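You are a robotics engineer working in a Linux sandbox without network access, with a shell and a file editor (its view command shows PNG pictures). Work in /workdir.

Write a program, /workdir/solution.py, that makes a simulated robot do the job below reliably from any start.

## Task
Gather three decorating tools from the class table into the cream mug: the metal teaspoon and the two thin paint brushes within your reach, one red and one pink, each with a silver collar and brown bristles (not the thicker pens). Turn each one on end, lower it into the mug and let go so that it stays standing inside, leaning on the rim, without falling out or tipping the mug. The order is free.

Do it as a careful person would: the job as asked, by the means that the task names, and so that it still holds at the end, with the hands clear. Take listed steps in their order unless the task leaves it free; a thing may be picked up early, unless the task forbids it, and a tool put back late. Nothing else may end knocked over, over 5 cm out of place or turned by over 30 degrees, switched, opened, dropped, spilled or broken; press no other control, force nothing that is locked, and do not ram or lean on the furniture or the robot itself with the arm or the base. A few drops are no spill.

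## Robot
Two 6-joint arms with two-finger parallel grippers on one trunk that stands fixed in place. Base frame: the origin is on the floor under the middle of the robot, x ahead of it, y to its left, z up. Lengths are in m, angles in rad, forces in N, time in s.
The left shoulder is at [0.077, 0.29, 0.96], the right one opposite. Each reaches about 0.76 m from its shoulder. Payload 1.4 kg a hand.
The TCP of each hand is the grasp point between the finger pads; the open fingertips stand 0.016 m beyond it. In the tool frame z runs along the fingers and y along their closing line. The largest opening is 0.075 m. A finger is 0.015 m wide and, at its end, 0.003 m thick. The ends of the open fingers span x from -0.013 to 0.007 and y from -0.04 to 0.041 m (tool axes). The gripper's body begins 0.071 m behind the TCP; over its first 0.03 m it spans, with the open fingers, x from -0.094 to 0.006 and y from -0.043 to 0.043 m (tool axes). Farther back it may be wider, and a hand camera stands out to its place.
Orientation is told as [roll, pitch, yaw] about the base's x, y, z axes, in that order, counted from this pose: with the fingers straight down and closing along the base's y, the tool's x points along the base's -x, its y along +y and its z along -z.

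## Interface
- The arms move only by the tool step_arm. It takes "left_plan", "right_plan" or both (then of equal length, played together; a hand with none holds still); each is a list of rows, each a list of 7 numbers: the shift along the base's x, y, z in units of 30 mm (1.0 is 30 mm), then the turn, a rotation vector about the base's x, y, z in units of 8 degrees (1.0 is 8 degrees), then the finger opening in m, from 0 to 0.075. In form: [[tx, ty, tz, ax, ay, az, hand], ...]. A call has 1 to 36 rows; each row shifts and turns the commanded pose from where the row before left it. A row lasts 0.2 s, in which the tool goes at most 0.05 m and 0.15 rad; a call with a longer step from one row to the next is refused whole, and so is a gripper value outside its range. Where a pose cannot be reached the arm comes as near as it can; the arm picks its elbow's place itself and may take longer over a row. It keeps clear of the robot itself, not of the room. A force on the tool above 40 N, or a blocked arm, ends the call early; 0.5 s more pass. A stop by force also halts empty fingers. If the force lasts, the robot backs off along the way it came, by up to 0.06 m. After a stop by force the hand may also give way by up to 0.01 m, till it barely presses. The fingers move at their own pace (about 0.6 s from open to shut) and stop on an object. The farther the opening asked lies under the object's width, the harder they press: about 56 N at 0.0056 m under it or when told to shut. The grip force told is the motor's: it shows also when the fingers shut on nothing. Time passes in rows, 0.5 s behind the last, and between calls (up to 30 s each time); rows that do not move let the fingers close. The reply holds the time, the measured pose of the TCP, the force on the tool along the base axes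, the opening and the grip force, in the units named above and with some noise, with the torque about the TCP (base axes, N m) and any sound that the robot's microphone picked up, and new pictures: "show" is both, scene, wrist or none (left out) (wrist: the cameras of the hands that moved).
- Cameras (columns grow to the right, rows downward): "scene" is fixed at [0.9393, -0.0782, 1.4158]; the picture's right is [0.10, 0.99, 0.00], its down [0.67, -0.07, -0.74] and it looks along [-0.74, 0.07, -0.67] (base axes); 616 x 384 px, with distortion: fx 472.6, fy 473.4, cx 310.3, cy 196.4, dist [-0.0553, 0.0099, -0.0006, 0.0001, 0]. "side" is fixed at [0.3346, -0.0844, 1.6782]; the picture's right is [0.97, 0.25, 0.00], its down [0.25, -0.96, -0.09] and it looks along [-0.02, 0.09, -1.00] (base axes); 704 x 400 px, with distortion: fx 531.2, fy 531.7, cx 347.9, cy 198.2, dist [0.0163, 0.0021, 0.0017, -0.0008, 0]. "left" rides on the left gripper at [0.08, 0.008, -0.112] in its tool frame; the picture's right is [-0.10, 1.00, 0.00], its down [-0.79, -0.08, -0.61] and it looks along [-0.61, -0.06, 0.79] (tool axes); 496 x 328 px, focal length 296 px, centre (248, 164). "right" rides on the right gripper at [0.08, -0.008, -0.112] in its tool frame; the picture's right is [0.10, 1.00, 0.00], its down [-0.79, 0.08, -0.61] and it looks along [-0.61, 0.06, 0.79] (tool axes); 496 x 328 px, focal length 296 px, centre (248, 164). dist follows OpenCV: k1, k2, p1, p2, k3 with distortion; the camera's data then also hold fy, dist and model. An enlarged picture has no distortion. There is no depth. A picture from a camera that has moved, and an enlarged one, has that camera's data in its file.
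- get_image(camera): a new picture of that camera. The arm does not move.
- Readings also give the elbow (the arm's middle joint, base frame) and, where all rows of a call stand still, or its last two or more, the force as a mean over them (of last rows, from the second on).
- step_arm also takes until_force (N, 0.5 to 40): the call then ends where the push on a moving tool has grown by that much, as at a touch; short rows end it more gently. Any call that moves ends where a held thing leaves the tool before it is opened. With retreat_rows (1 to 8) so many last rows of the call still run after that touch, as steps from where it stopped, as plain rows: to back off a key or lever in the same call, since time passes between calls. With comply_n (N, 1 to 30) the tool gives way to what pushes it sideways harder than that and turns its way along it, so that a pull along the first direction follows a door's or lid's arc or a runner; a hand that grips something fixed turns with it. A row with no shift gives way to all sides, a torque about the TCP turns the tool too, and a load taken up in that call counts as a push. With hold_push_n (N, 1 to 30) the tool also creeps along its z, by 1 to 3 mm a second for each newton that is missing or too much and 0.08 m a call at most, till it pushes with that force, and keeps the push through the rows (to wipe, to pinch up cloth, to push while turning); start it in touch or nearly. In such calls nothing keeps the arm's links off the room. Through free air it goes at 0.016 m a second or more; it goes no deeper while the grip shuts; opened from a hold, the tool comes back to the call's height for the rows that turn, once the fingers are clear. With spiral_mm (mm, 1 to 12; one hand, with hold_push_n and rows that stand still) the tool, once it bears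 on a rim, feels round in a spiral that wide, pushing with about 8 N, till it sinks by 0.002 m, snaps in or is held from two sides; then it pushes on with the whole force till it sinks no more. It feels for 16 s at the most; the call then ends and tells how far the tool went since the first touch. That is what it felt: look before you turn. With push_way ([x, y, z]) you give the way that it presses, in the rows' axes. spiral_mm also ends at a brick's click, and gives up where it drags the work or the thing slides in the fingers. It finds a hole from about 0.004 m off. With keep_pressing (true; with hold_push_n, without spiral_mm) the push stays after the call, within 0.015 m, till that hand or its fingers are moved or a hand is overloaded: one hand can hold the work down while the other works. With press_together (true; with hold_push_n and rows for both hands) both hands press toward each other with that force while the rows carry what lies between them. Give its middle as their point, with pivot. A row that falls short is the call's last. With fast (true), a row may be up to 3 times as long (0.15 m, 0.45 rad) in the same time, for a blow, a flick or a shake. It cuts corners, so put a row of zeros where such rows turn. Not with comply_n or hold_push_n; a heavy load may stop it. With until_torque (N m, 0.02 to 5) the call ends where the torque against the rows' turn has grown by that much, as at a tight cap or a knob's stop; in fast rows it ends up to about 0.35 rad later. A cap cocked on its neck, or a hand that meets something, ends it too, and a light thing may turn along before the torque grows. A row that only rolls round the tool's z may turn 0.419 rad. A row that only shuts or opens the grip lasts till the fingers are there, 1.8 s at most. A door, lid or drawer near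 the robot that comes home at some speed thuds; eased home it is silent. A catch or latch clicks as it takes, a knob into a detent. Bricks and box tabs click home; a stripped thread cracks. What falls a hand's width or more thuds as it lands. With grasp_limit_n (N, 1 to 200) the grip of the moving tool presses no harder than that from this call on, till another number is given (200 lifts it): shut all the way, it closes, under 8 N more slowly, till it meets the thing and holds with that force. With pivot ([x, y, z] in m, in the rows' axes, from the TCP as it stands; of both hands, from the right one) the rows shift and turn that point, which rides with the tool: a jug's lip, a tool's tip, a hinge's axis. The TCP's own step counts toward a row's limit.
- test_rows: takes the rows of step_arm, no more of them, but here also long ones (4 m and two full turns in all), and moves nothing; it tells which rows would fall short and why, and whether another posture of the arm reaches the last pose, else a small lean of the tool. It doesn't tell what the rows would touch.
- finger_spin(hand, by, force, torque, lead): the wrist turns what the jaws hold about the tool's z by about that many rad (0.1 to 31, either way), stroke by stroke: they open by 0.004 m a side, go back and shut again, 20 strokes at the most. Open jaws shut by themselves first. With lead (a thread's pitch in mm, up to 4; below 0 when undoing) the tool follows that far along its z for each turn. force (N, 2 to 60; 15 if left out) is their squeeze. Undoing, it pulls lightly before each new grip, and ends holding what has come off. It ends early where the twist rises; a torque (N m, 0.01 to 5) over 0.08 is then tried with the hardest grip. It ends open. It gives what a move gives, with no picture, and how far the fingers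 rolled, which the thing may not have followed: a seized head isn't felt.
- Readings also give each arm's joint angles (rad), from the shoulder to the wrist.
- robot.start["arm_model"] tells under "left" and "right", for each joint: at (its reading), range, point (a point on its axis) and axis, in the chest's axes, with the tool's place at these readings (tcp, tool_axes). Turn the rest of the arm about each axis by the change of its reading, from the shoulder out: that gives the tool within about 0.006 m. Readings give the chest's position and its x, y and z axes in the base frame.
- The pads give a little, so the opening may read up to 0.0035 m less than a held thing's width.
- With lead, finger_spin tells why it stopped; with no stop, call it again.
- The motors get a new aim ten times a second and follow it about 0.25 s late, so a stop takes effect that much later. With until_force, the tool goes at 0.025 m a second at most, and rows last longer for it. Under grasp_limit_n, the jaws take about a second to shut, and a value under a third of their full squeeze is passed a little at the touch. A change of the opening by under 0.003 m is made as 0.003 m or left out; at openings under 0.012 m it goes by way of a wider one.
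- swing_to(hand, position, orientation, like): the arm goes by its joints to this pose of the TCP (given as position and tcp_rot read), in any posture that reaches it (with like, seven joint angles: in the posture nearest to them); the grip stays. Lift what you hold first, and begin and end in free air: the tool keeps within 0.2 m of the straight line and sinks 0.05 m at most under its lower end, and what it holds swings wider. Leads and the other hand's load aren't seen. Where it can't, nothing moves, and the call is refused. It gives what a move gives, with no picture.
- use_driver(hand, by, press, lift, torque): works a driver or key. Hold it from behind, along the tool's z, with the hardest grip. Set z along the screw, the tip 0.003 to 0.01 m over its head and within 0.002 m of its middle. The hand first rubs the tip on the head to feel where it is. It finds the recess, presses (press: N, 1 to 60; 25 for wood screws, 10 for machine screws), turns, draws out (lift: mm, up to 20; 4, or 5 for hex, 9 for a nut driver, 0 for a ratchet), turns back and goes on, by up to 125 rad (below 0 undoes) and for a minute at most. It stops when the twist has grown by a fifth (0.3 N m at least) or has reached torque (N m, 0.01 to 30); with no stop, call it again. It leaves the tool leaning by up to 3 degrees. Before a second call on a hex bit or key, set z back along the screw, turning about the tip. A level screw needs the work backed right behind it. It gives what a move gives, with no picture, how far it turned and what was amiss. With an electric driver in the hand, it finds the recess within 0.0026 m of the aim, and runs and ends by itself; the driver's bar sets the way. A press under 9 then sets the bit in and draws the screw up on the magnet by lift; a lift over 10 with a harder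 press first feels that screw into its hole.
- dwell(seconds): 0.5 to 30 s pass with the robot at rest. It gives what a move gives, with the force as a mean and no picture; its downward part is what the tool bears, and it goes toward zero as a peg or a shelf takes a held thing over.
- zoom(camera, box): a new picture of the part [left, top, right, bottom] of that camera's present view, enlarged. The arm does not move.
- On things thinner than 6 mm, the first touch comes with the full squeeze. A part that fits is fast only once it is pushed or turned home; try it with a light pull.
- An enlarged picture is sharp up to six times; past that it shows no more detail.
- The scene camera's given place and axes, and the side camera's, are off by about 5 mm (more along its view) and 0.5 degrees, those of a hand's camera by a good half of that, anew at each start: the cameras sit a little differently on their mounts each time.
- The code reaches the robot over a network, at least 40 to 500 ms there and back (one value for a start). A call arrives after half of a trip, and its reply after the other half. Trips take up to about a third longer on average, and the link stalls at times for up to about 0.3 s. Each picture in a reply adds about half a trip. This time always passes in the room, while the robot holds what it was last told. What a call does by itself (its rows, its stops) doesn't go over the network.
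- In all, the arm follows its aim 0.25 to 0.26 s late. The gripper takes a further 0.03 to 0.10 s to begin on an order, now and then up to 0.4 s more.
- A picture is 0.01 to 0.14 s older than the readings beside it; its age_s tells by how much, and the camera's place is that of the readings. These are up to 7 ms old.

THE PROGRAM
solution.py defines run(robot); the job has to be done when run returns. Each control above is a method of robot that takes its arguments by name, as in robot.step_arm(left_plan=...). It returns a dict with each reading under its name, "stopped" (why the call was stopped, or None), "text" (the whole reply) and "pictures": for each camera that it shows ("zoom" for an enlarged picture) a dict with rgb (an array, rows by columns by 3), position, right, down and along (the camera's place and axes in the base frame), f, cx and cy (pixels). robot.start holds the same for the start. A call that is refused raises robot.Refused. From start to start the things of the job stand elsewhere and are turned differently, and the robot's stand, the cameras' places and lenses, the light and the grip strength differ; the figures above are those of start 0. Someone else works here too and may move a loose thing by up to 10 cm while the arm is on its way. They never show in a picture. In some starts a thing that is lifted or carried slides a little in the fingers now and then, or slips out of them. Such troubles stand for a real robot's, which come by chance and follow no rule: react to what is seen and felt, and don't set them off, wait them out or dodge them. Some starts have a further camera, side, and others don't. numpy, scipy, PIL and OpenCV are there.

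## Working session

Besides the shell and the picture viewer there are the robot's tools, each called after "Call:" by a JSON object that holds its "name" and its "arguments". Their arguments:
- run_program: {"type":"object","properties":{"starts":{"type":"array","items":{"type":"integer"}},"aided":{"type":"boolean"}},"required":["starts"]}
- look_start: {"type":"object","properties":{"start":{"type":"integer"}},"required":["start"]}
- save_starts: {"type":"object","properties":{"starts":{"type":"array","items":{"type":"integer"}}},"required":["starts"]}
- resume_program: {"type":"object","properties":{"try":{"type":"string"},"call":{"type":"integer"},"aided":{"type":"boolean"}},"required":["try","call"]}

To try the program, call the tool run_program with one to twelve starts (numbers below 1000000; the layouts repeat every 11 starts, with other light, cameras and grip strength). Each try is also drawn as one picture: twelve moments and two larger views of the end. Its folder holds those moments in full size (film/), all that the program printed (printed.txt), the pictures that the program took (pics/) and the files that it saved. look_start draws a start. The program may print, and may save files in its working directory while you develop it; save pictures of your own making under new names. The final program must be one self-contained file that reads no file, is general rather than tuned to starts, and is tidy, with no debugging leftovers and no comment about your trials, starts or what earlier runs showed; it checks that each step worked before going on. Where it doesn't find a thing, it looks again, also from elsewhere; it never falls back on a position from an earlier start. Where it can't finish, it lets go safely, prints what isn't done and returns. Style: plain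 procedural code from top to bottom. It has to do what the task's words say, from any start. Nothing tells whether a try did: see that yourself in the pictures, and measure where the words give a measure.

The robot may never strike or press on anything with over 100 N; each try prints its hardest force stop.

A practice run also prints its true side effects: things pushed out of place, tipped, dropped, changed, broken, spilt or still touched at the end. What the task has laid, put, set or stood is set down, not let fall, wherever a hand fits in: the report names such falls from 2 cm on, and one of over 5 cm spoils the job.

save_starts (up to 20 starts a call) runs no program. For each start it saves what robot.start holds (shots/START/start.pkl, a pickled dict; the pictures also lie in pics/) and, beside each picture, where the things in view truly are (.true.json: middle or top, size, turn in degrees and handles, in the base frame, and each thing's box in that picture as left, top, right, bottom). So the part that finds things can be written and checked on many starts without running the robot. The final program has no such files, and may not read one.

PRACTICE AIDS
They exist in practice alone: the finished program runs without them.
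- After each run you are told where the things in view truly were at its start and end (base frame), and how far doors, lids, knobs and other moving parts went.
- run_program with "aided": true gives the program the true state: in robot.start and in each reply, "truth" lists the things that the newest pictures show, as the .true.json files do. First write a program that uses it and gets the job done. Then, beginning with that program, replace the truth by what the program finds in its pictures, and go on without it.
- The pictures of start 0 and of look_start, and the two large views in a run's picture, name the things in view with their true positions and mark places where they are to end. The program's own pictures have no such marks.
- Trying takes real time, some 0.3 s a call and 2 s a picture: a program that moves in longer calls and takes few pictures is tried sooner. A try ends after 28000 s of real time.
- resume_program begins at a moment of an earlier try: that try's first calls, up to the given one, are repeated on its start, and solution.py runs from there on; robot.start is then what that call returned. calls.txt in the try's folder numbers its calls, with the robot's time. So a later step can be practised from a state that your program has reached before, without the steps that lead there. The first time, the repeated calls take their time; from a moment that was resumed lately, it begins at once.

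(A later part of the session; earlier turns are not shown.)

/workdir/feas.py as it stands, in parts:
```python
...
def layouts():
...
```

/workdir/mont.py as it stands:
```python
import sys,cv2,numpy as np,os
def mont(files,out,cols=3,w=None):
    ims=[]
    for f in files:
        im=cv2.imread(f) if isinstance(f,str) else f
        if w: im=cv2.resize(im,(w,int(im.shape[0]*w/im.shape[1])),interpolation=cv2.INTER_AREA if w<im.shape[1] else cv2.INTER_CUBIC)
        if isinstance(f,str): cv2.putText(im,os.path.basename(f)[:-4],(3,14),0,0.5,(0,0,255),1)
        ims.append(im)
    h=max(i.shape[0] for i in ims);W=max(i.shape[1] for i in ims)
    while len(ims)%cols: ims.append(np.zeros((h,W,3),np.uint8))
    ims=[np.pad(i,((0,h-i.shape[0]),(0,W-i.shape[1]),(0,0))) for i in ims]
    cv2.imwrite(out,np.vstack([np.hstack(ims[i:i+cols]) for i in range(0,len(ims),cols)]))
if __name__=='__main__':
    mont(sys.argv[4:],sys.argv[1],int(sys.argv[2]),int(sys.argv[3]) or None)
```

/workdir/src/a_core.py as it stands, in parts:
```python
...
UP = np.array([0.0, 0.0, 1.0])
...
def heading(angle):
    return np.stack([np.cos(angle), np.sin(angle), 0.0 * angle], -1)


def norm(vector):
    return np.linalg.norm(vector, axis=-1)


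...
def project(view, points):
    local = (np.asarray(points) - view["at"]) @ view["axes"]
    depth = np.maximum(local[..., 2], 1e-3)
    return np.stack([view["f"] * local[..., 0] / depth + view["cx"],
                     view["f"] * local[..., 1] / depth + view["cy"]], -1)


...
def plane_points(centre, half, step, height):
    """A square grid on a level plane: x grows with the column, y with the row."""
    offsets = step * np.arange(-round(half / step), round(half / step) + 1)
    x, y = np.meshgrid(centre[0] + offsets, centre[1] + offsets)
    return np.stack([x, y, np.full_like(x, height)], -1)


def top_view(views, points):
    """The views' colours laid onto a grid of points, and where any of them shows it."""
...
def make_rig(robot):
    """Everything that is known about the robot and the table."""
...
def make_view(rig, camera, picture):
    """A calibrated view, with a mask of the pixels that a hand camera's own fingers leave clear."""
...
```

View /workdir/runs/006_start4/film.png

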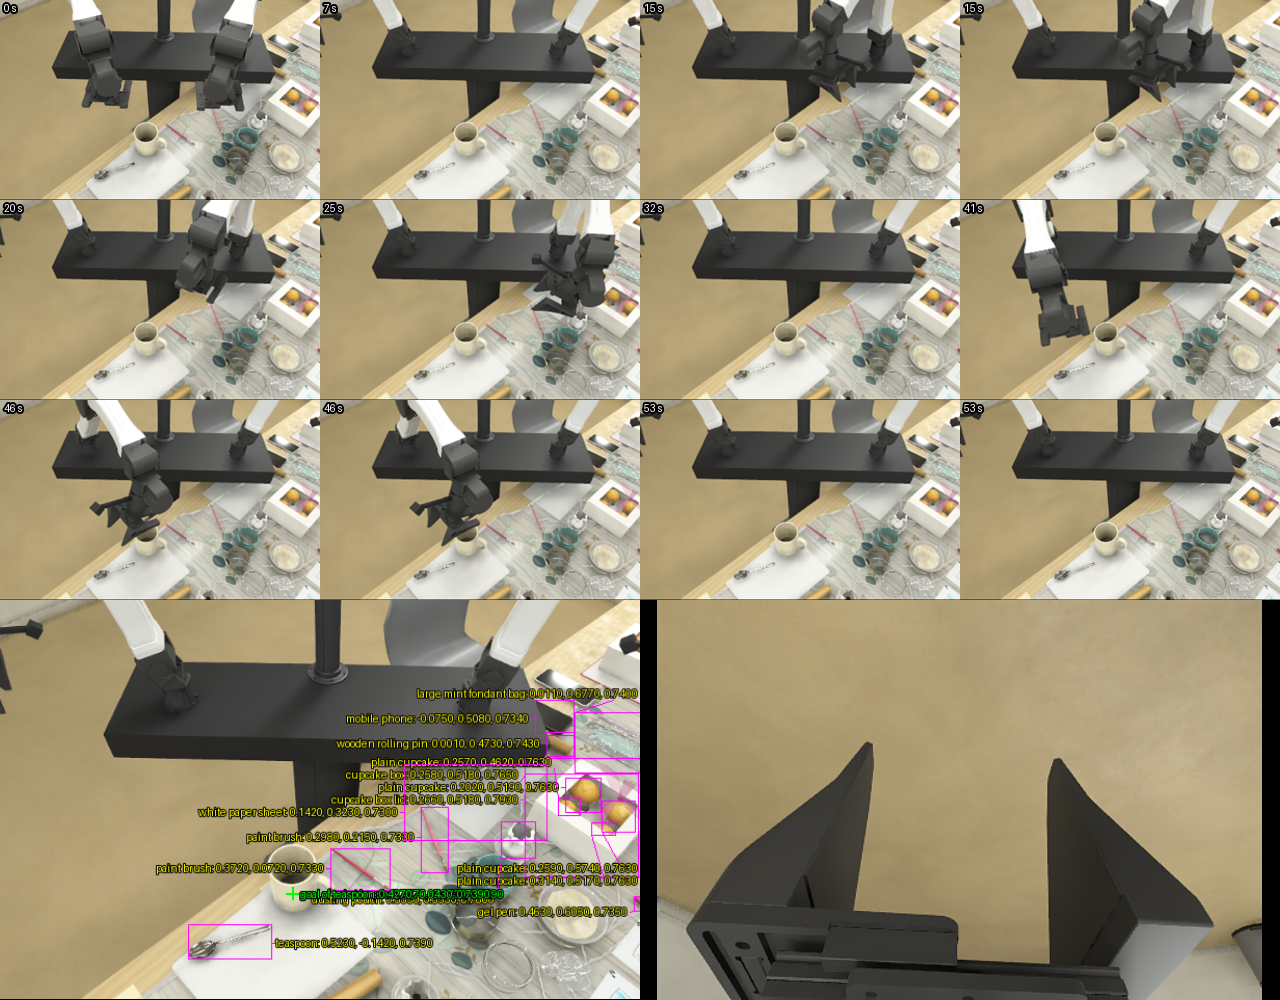

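```bash
cd /workdir && python3 mont.py v/m.png 3 420 runs/006_start4/pics/0{15,18,21}_left.png runs/006_start4/pics/0{25,28,30}_right.png $(ls runs/006_start5/pics/*_right.png | tail -3) $(ls runs/006_start10/pics/*_right.png | tail -3)
```

```text
(no output)
```

View /workdir/v/m.png

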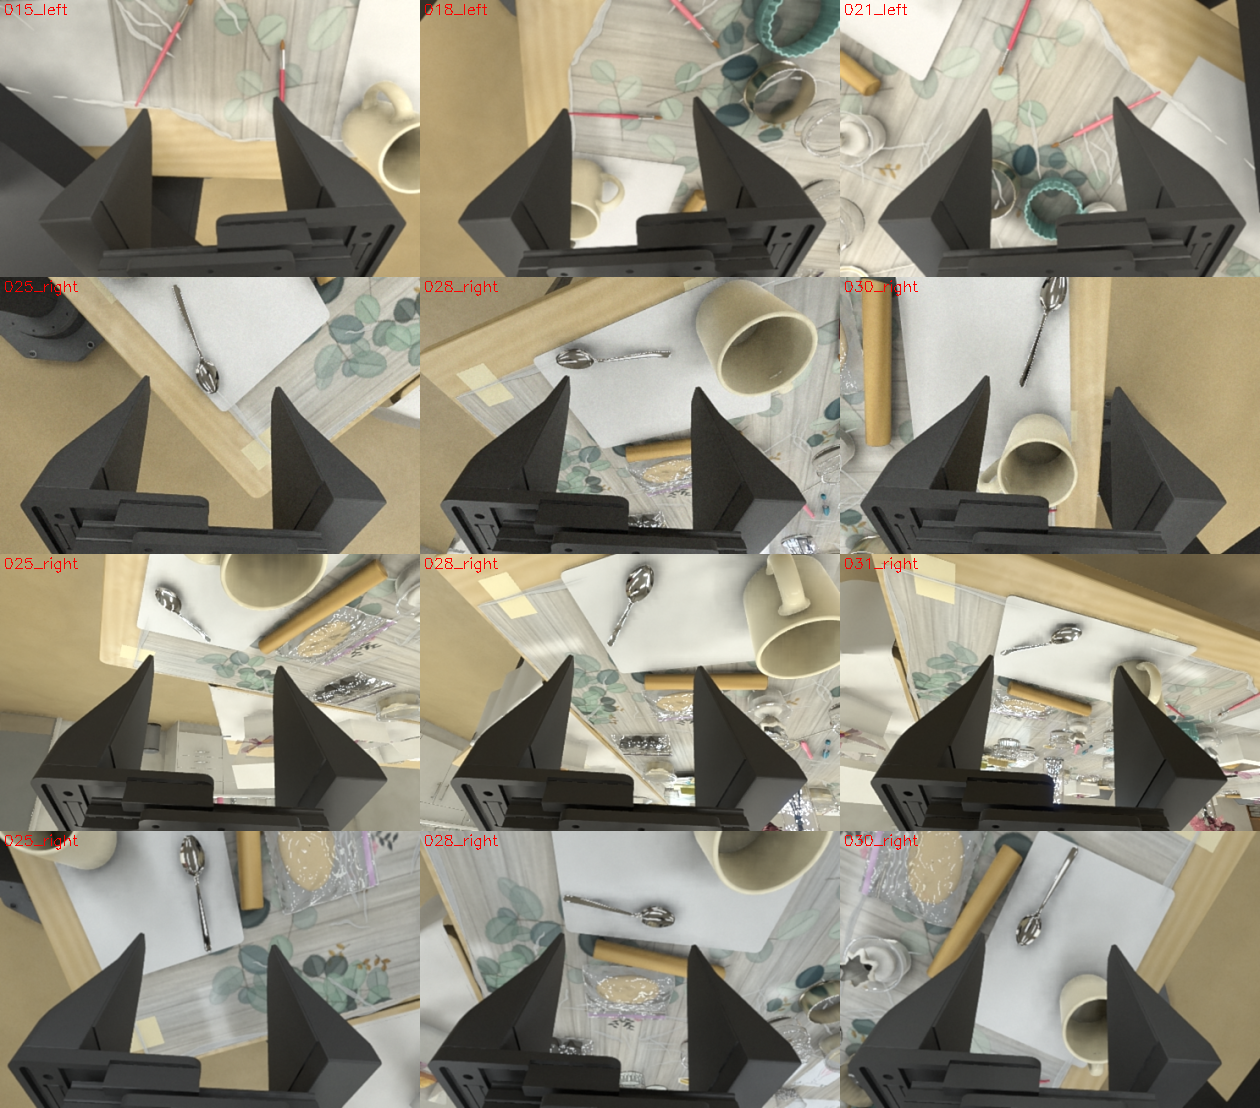

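```bash
cd /workdir
cat > dev/lib.py <<'E'
import pickle,glob,sys,os,time,numpy as np,cv2
sys.path.insert(0,'/workdir')
from mont import mont
np.set_printoptions(precision=3,suppress=True,linewidth=200)
def load_src(g):
    for f in sorted(glob.glob('/workdir/src/*.py')): exec(compile(open(f).read(),f,'exec'),g)
load_src(globals())
class Fake:
    def __init__(s,start): s.start=start
def truth_of(reply):
    T={}
    for t in reply.get('truth') or []:
        if t['name'] in('paint brush','teaspoon','mug') and t['size'][0] in(0.136,0.156,0.14,0.116):
            k={0.136:'red',0.156:'pink',0.14:'spoon',0.116:'mug'}[t['size'][0]];u=heading(np.radians(t['yaw']));c=np.array(t['centre'])
            T[k]=(c-0.019*u if k=='mug' else c,u)
    return T
import feas
LAY=None
def layout(s):
    global LAY
    if LAY is None:
        d=os.getcwd();os.chdir('/workdir');LAY=feas.layouts();os.chdir(d)
    return LAY[s%11]
def load(run,cal=True):
    log=pickle.load(open(f'/workdir/runs/{run}/log.pkl','rb'))
    rig=make_rig(Fake(log[0][2]))
    if cal and os.path.exists(f'/workdir/runs/{run}/cal.pkl'): rig['error'],rig['doubt']=pickle.load(open(f'/workdir/runs/{run}/cal.pkl','rb'))[:2]
    views=[]
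    for i,(name,kw,r) in enumerate(log[1:],1):
        if 'left_joint angles' in r: rig['reply']=r
        for cam,p in (r.get('pictures') or {}).items():
            v=make_view(rig,kw['camera'] if cam=='zoom' else cam,p);v['call']=i;v['zoom']=cam=='zoom';v['reply']=rig['reply'];views.append(v)
    rig['survey']=[v for v in views if v['camera']=='scene'][:9]
    return rig,views,log
def bgr(x): return np.ascontiguousarray(x[...,::-1])
E
cat > t5.py <<'E'
exec(open('dev/lib.py').read())
ims=[]
for s in range(12):
    rig,views,log=load(f'006_start{s}')
    P=plane_points([0.5,0],0.46,0.001,0.7335)[:,120:-120]
    im,seen=top_view(rig['survey'],P)
    im=bgr(im)
    for k,t in layout(s).items():
        c=t[0];cv2.circle(im,(int((c[0]-P[0,0,0])*1000),int((c[1]-P[0,0,1])*1000)),3,(0,255,0),1)
    ims.append(np.ascontiguousarray(im.transpose(1,0,2)))
mont(ims[:6],'v/m.png',2,800);mont(ims[6:],'v/m2.png',2,800)
E
python3 t5.py
```

```text
(no output)
```

View /workdir/v/m.png

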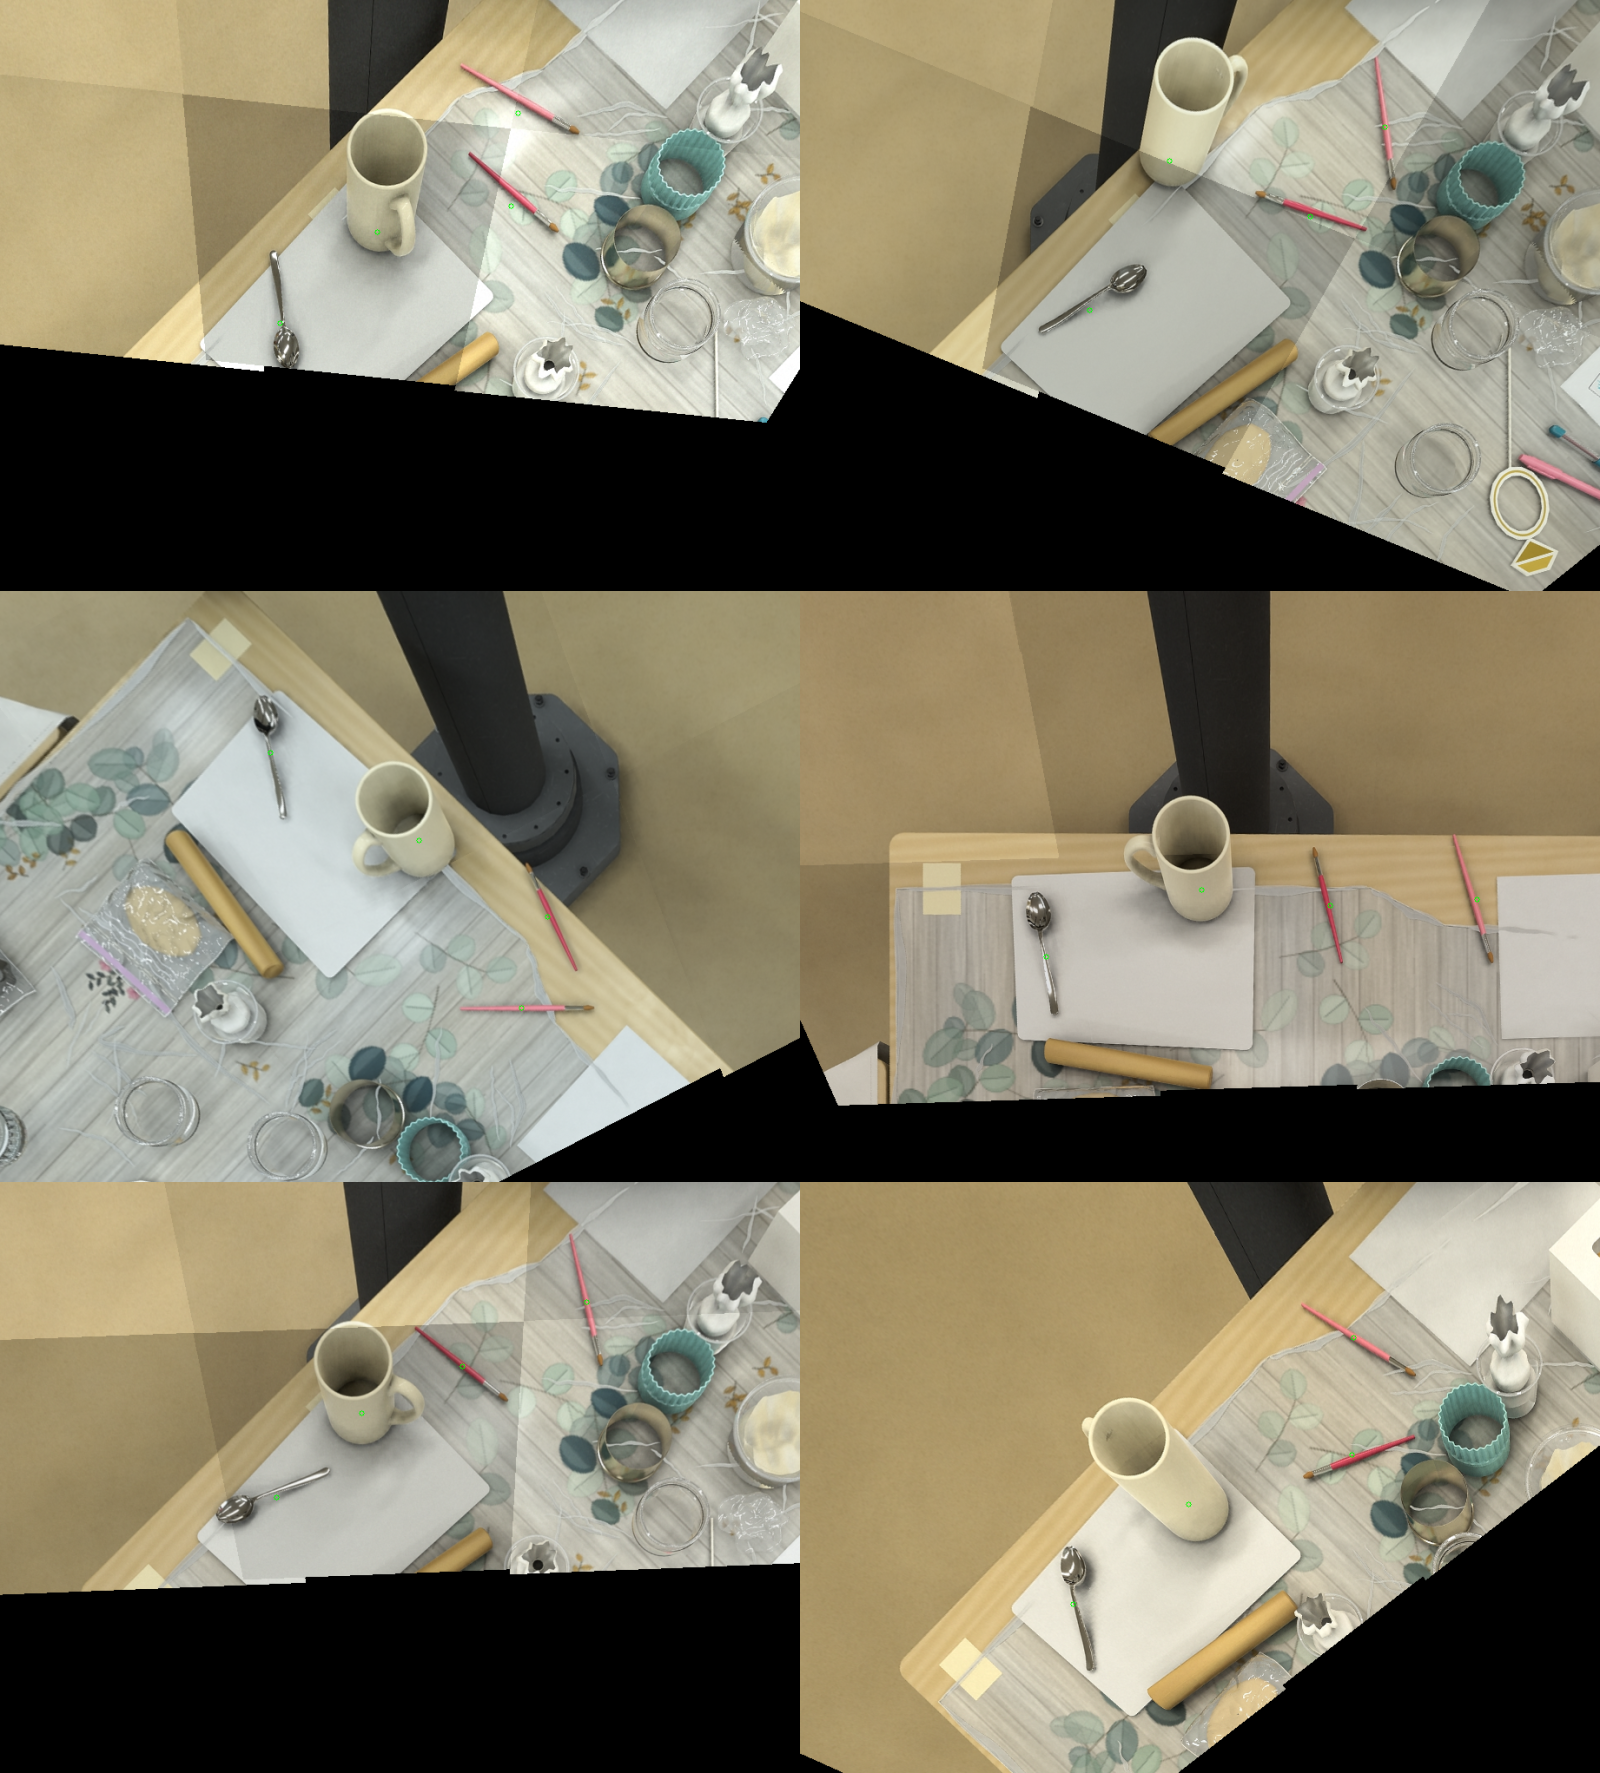

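View /workdir/v/m2.png

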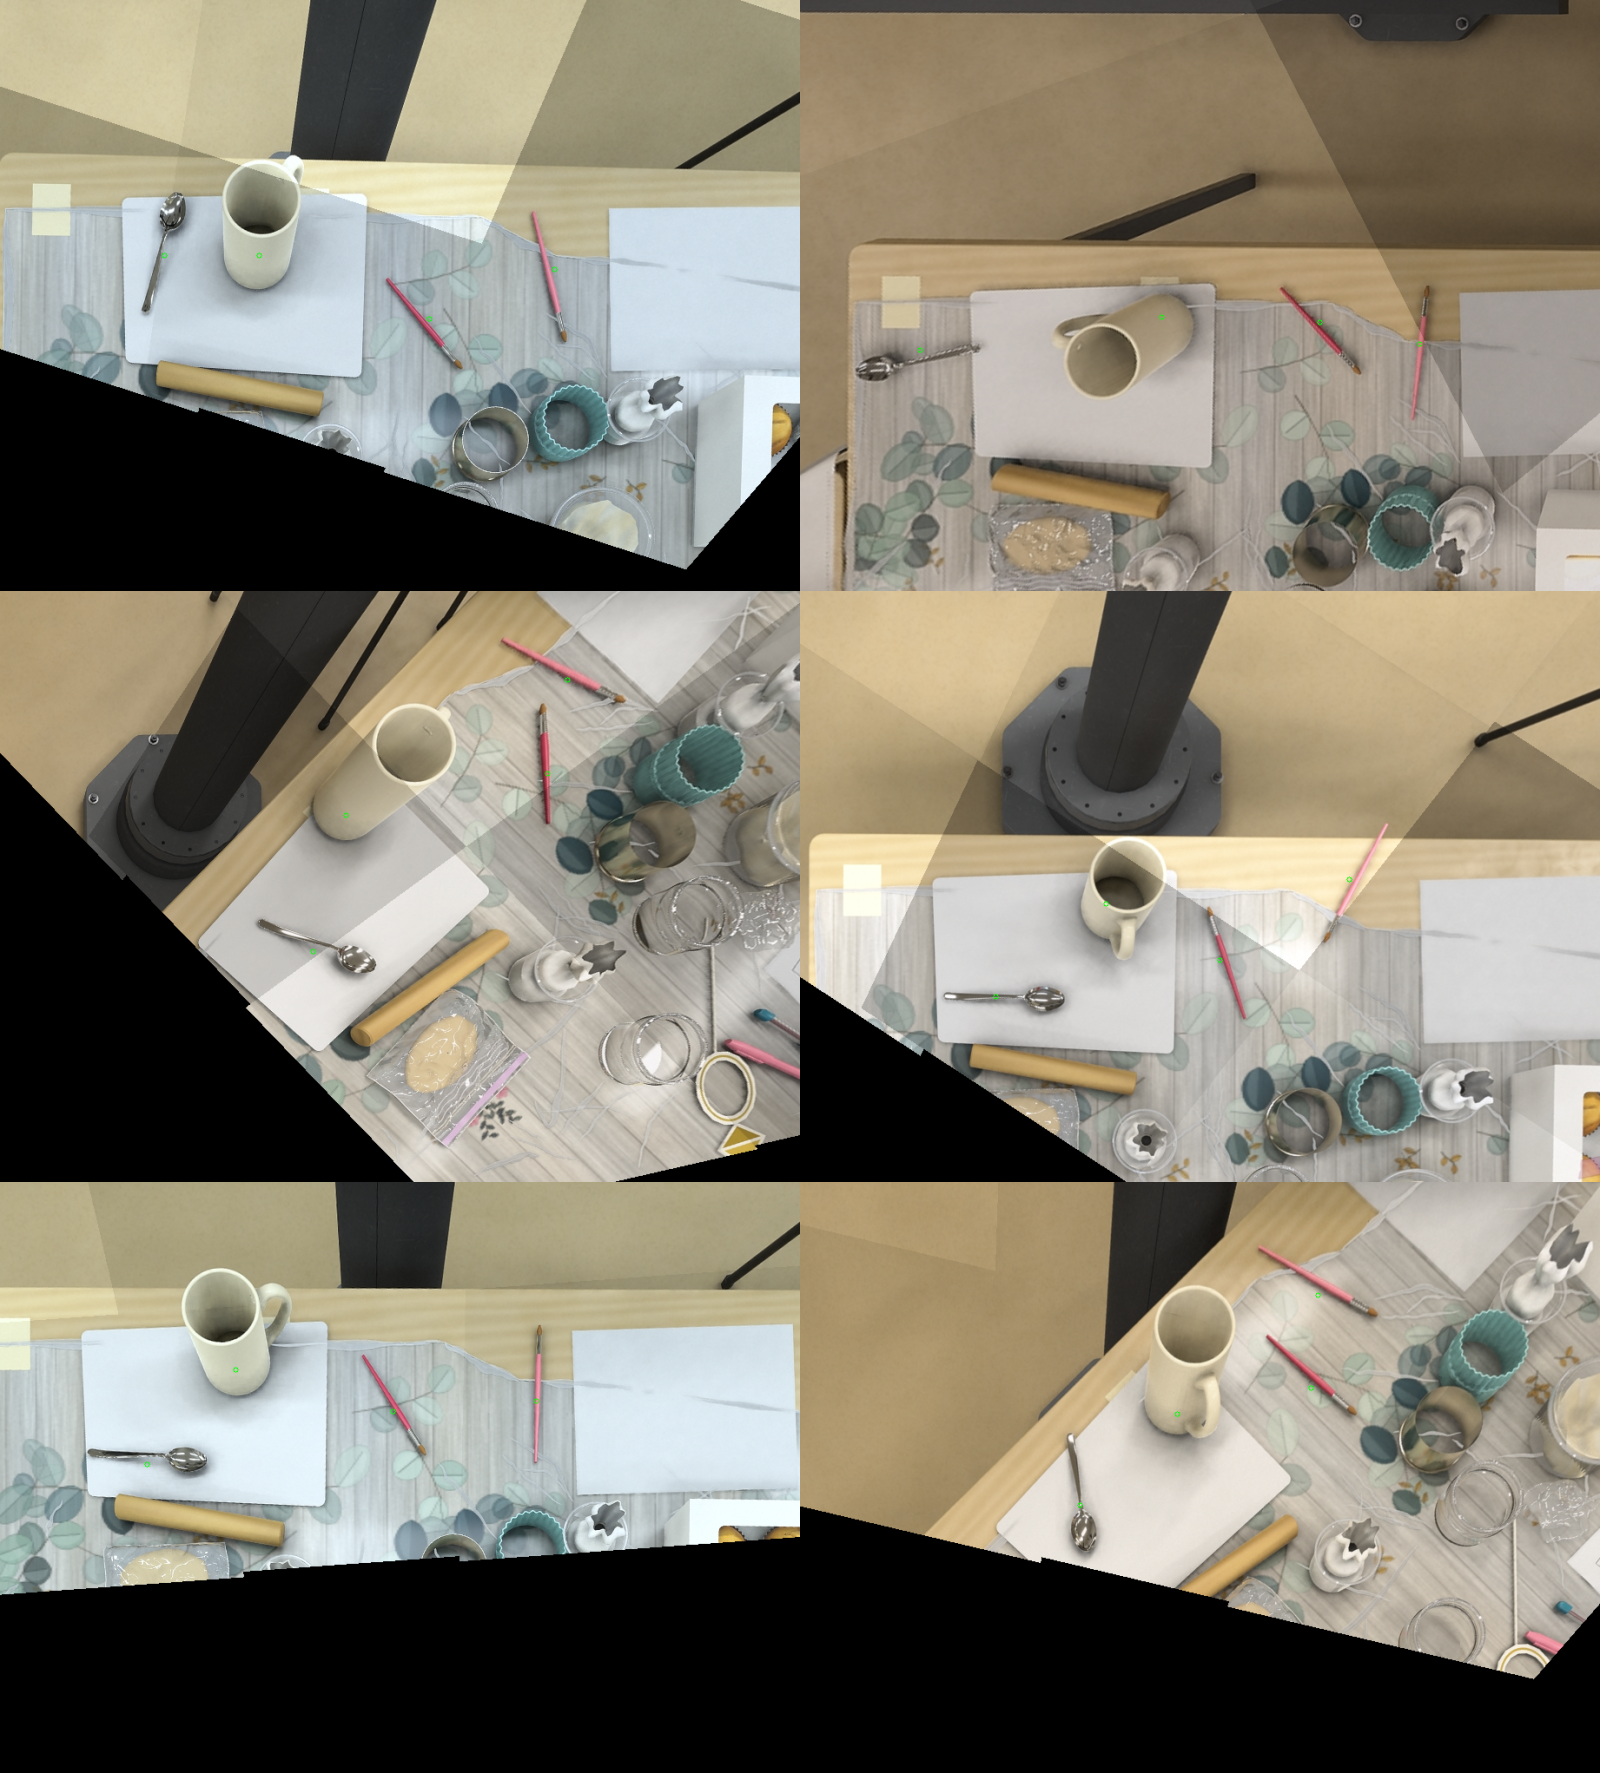

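```bash
cd /workdir && cat > t6.py <<'E'
exec(open('dev/lib.py').read())
ims=[]
for s in (2,3,4,9,10,7):
    rig,views,log=load(f'006_start{s}')
    zs=[v for v in views if v['camera']=='scene'][9:]
    for k in('red','pink','spoon'):
        c,u,L=layout(s)[k];n=np.cross(UP,u)
        a,b=np.meshgrid(np.arange(-0.09,0.09,0.0003),np.arange(-0.024,0.024,0.0003))
        P=c+a[...,None]*u+b[...,None]*n
        v=min(zs,key=lambda v:norm(project(v,c)-[308,192]))
        im=bgr(top_view([v],P)[0])
        for x in range(-80,81,10): cv2.line(im,(int((x+90)/0.3),0),(int((x+90)/0.3),12 if x else 25),(255,0,0),1)
        ims.append(im)
mont(ims,'v/m.png',3)
E
python3 t6.py
```

```text
(no output)
```

View /workdir/v/m.png

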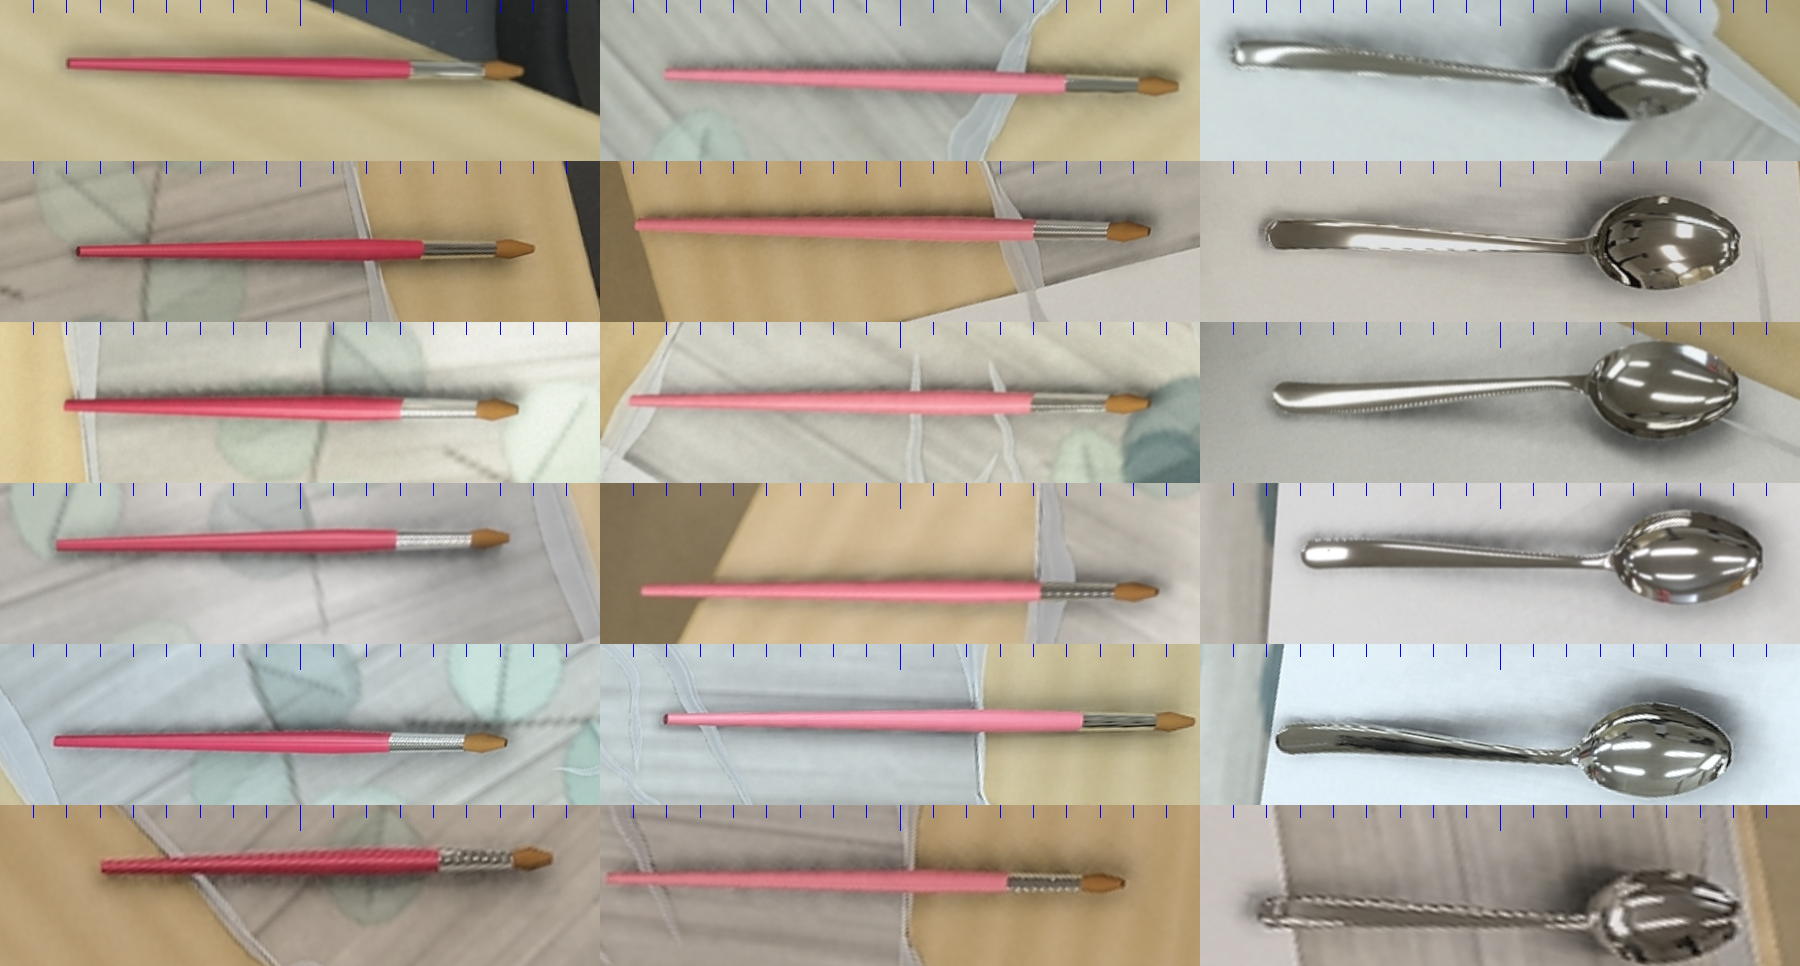

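```bash
cd /workdir
cat > t7.py <<'E'
exec(open('dev/lib.py').read())
for s in (0,7):
    rig,views,log=load(f'006_start{s}')
    p=log[0][2]['pictures']['scene'];print({k:v for k,v in p.items() if k!='rgb'})
    for v in [v for v in views if v['camera']=='scene']: print(v['f'],v['cx'],v['cy'],v['along'],v['right'],v['rgb'].shape,v.get('fy'))
print([log[0][2]['pictures']['scene']['rgb'].shape for log in (load(f'006_start{s}')[2] for s in range(12))])
E
python3 t7.py
```

```text
{'position': array([ 0.939, -0.078,  1.416]), 'right': array([0.1  , 0.995, 0.   ]), 'down': array([ 0.67 , -0.067, -0.739]), 'along': array([-0.735,  0.074, -0.674]), 'f': 472.6, 'cx': 310.3, 'cy': 196.4, 'fy': 473.4, 'dist': array([-0.055,  0.01 , -0.001,  0.   ,  0.   ]), 'model': 'radial', 'age_s': 0.042}
1193.1 808.6 511.4 [-0.735  0.074 -0.674] [0.1   0.995 0.   ] (385, 616, 3) None
1203.9 810.3 203.5 [-0.735  0.074 -0.674] [0.1   0.995 0.   ] (385, 616, 3) None
1192.7 808.5 -104.5 [-0.735  0.074 -0.674] [0.1   0.995 0.   ] (385, 616, 3) None
1228.6 314.1 516.0 [-0.735  0.074 -0.674] [0.1   0.995 0.   ] (385, 616, 3) None
1238.1 314.0 203.9 [-0.735  0.074 -0.674] [0.1   0.995 0.   ] (385, 616, 3) None
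1228.6 314.1 -108.3 [-0.735  0.074 -0.674] [0.1   0.995 0.   ] (385, 616, 3) None
1196.0 -181.7 511.9 [-0.735  0.074 -0.674] [0.1   0.995 0.   ] (385, 616, 3) None
1206.1 -183.1 203.6 [-0.735  0.074 -0.674] [0.1   0.995 0.   ] (385, 616, 3) None
1195.2 -181.6 -104.9 [-0.735  0.074 -0.674] [0.1   0.995 0.   ] (385, 616, 3) None
1876.0 12.3 48.1 [-0.735  0.074 -0.674] [0.1   0.995 0.   ] (385, 616, 3) None
1869.9 -20.2 -120.8 [-0.735  0.074 -0.674] [0.1   0.995 0.   ] (385, 616, 3) None
1851.4 560.4 -359.3 [-0.735  0.074 -0.674] [0.1   0.995 0.   ] (385, 616, 3) None
1878.1 286.7 -165.4 [-0.735  0.074 -0.674] [0.1   0.995 0.   ] (385, 616, 3) None
{'position': array([0.161, 0.563, 1.647]), 'right': array([-0.886, -0.464,  0.   ]), 'down': array([-0.388,  0.74 , -0.55 ]), 'along': array([ 0.255, -0.487, -0.835]), 'f': 315.7, 'cx': 310.3, 'cy': 196.4, 'fy': 316.2, 'dist': array([-0.055,  0.01 , -0.001,  0.   ,  0.   ]), 'model': 'radial', 'age_s': 0.057}
765.7 801.6 506.3 [ 0.255 -0.487 -0.835] [-0.886 -0.464  0.   ] (385, 616, 3) None
776.9 804.1 203.2 [ 0.255 -0.487 -0.835] [-0.886 -0.464  0.   ] (385, 616, 3) None
764.9 801.4 -100.5 [ 0.255 -0.487 -0.835] [-0.886 -0.464  0.   ] (385, 616, 3) None
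804.7 314.1 513.6 [ 0.255 -0.487 -0.835] [-0.886 -0.464  0.   ] (385, 616, 3) None
822.4 314.0 204.0 [ 0.255 -0.487 -0.835] [-0.886 -0.464  0.   ] (385, 616, 3) None
805.2 314.1 -106.4 [ 0.255 -0.487 -0.835] [-0.886 -0.464  0.   ] (385, 616, 3) None
768.2 -175.0 507.3 [ 0.255 -0.487 -0.835] [-0.886 -0.464  0.   ] (385, 616, 3) None
779.4 -177.3 203.2 [ 0.255 -0.487 -0.835] [-0.886 -0.464  0.   ] (385, 616, 3) None
767.4 -174.8 -101.0 [ 0.255 -0.487 -0.835] [-0.886 -0.464  0.   ] (385, 616, 3) None
1244.6 554.9 31.0 [ 0.255 -0.487 -0.835] [-0.886 -0.464  0.   ] (385, 616, 3) None
1252.2 455.4 128.2 [ 0.255 -0.487 -0.835] [-0.886 -0.464  0.   ] (385, 616, 3) None
1248.8 252.5 481.5 [ 0.255 -0.487 -0.835] [-0.886 -0.464  0.   ] (385, 616, 3) None
1254.4 334.2 324.6 [ 0.255 -0.487 -0.835] [-0.886 -0.464  0.   ] (385, 616, 3) None
[(384, 616, 3), (384, 616, 3), (384, 616, 3), (384, 616, 3), (384, 616, 3), (384, 616, 3), (384, 616, 3), (384, 616, 3), (384, 616, 3), (384, 616, 3), (384, 616, 3), (384, 616, 3)]
```

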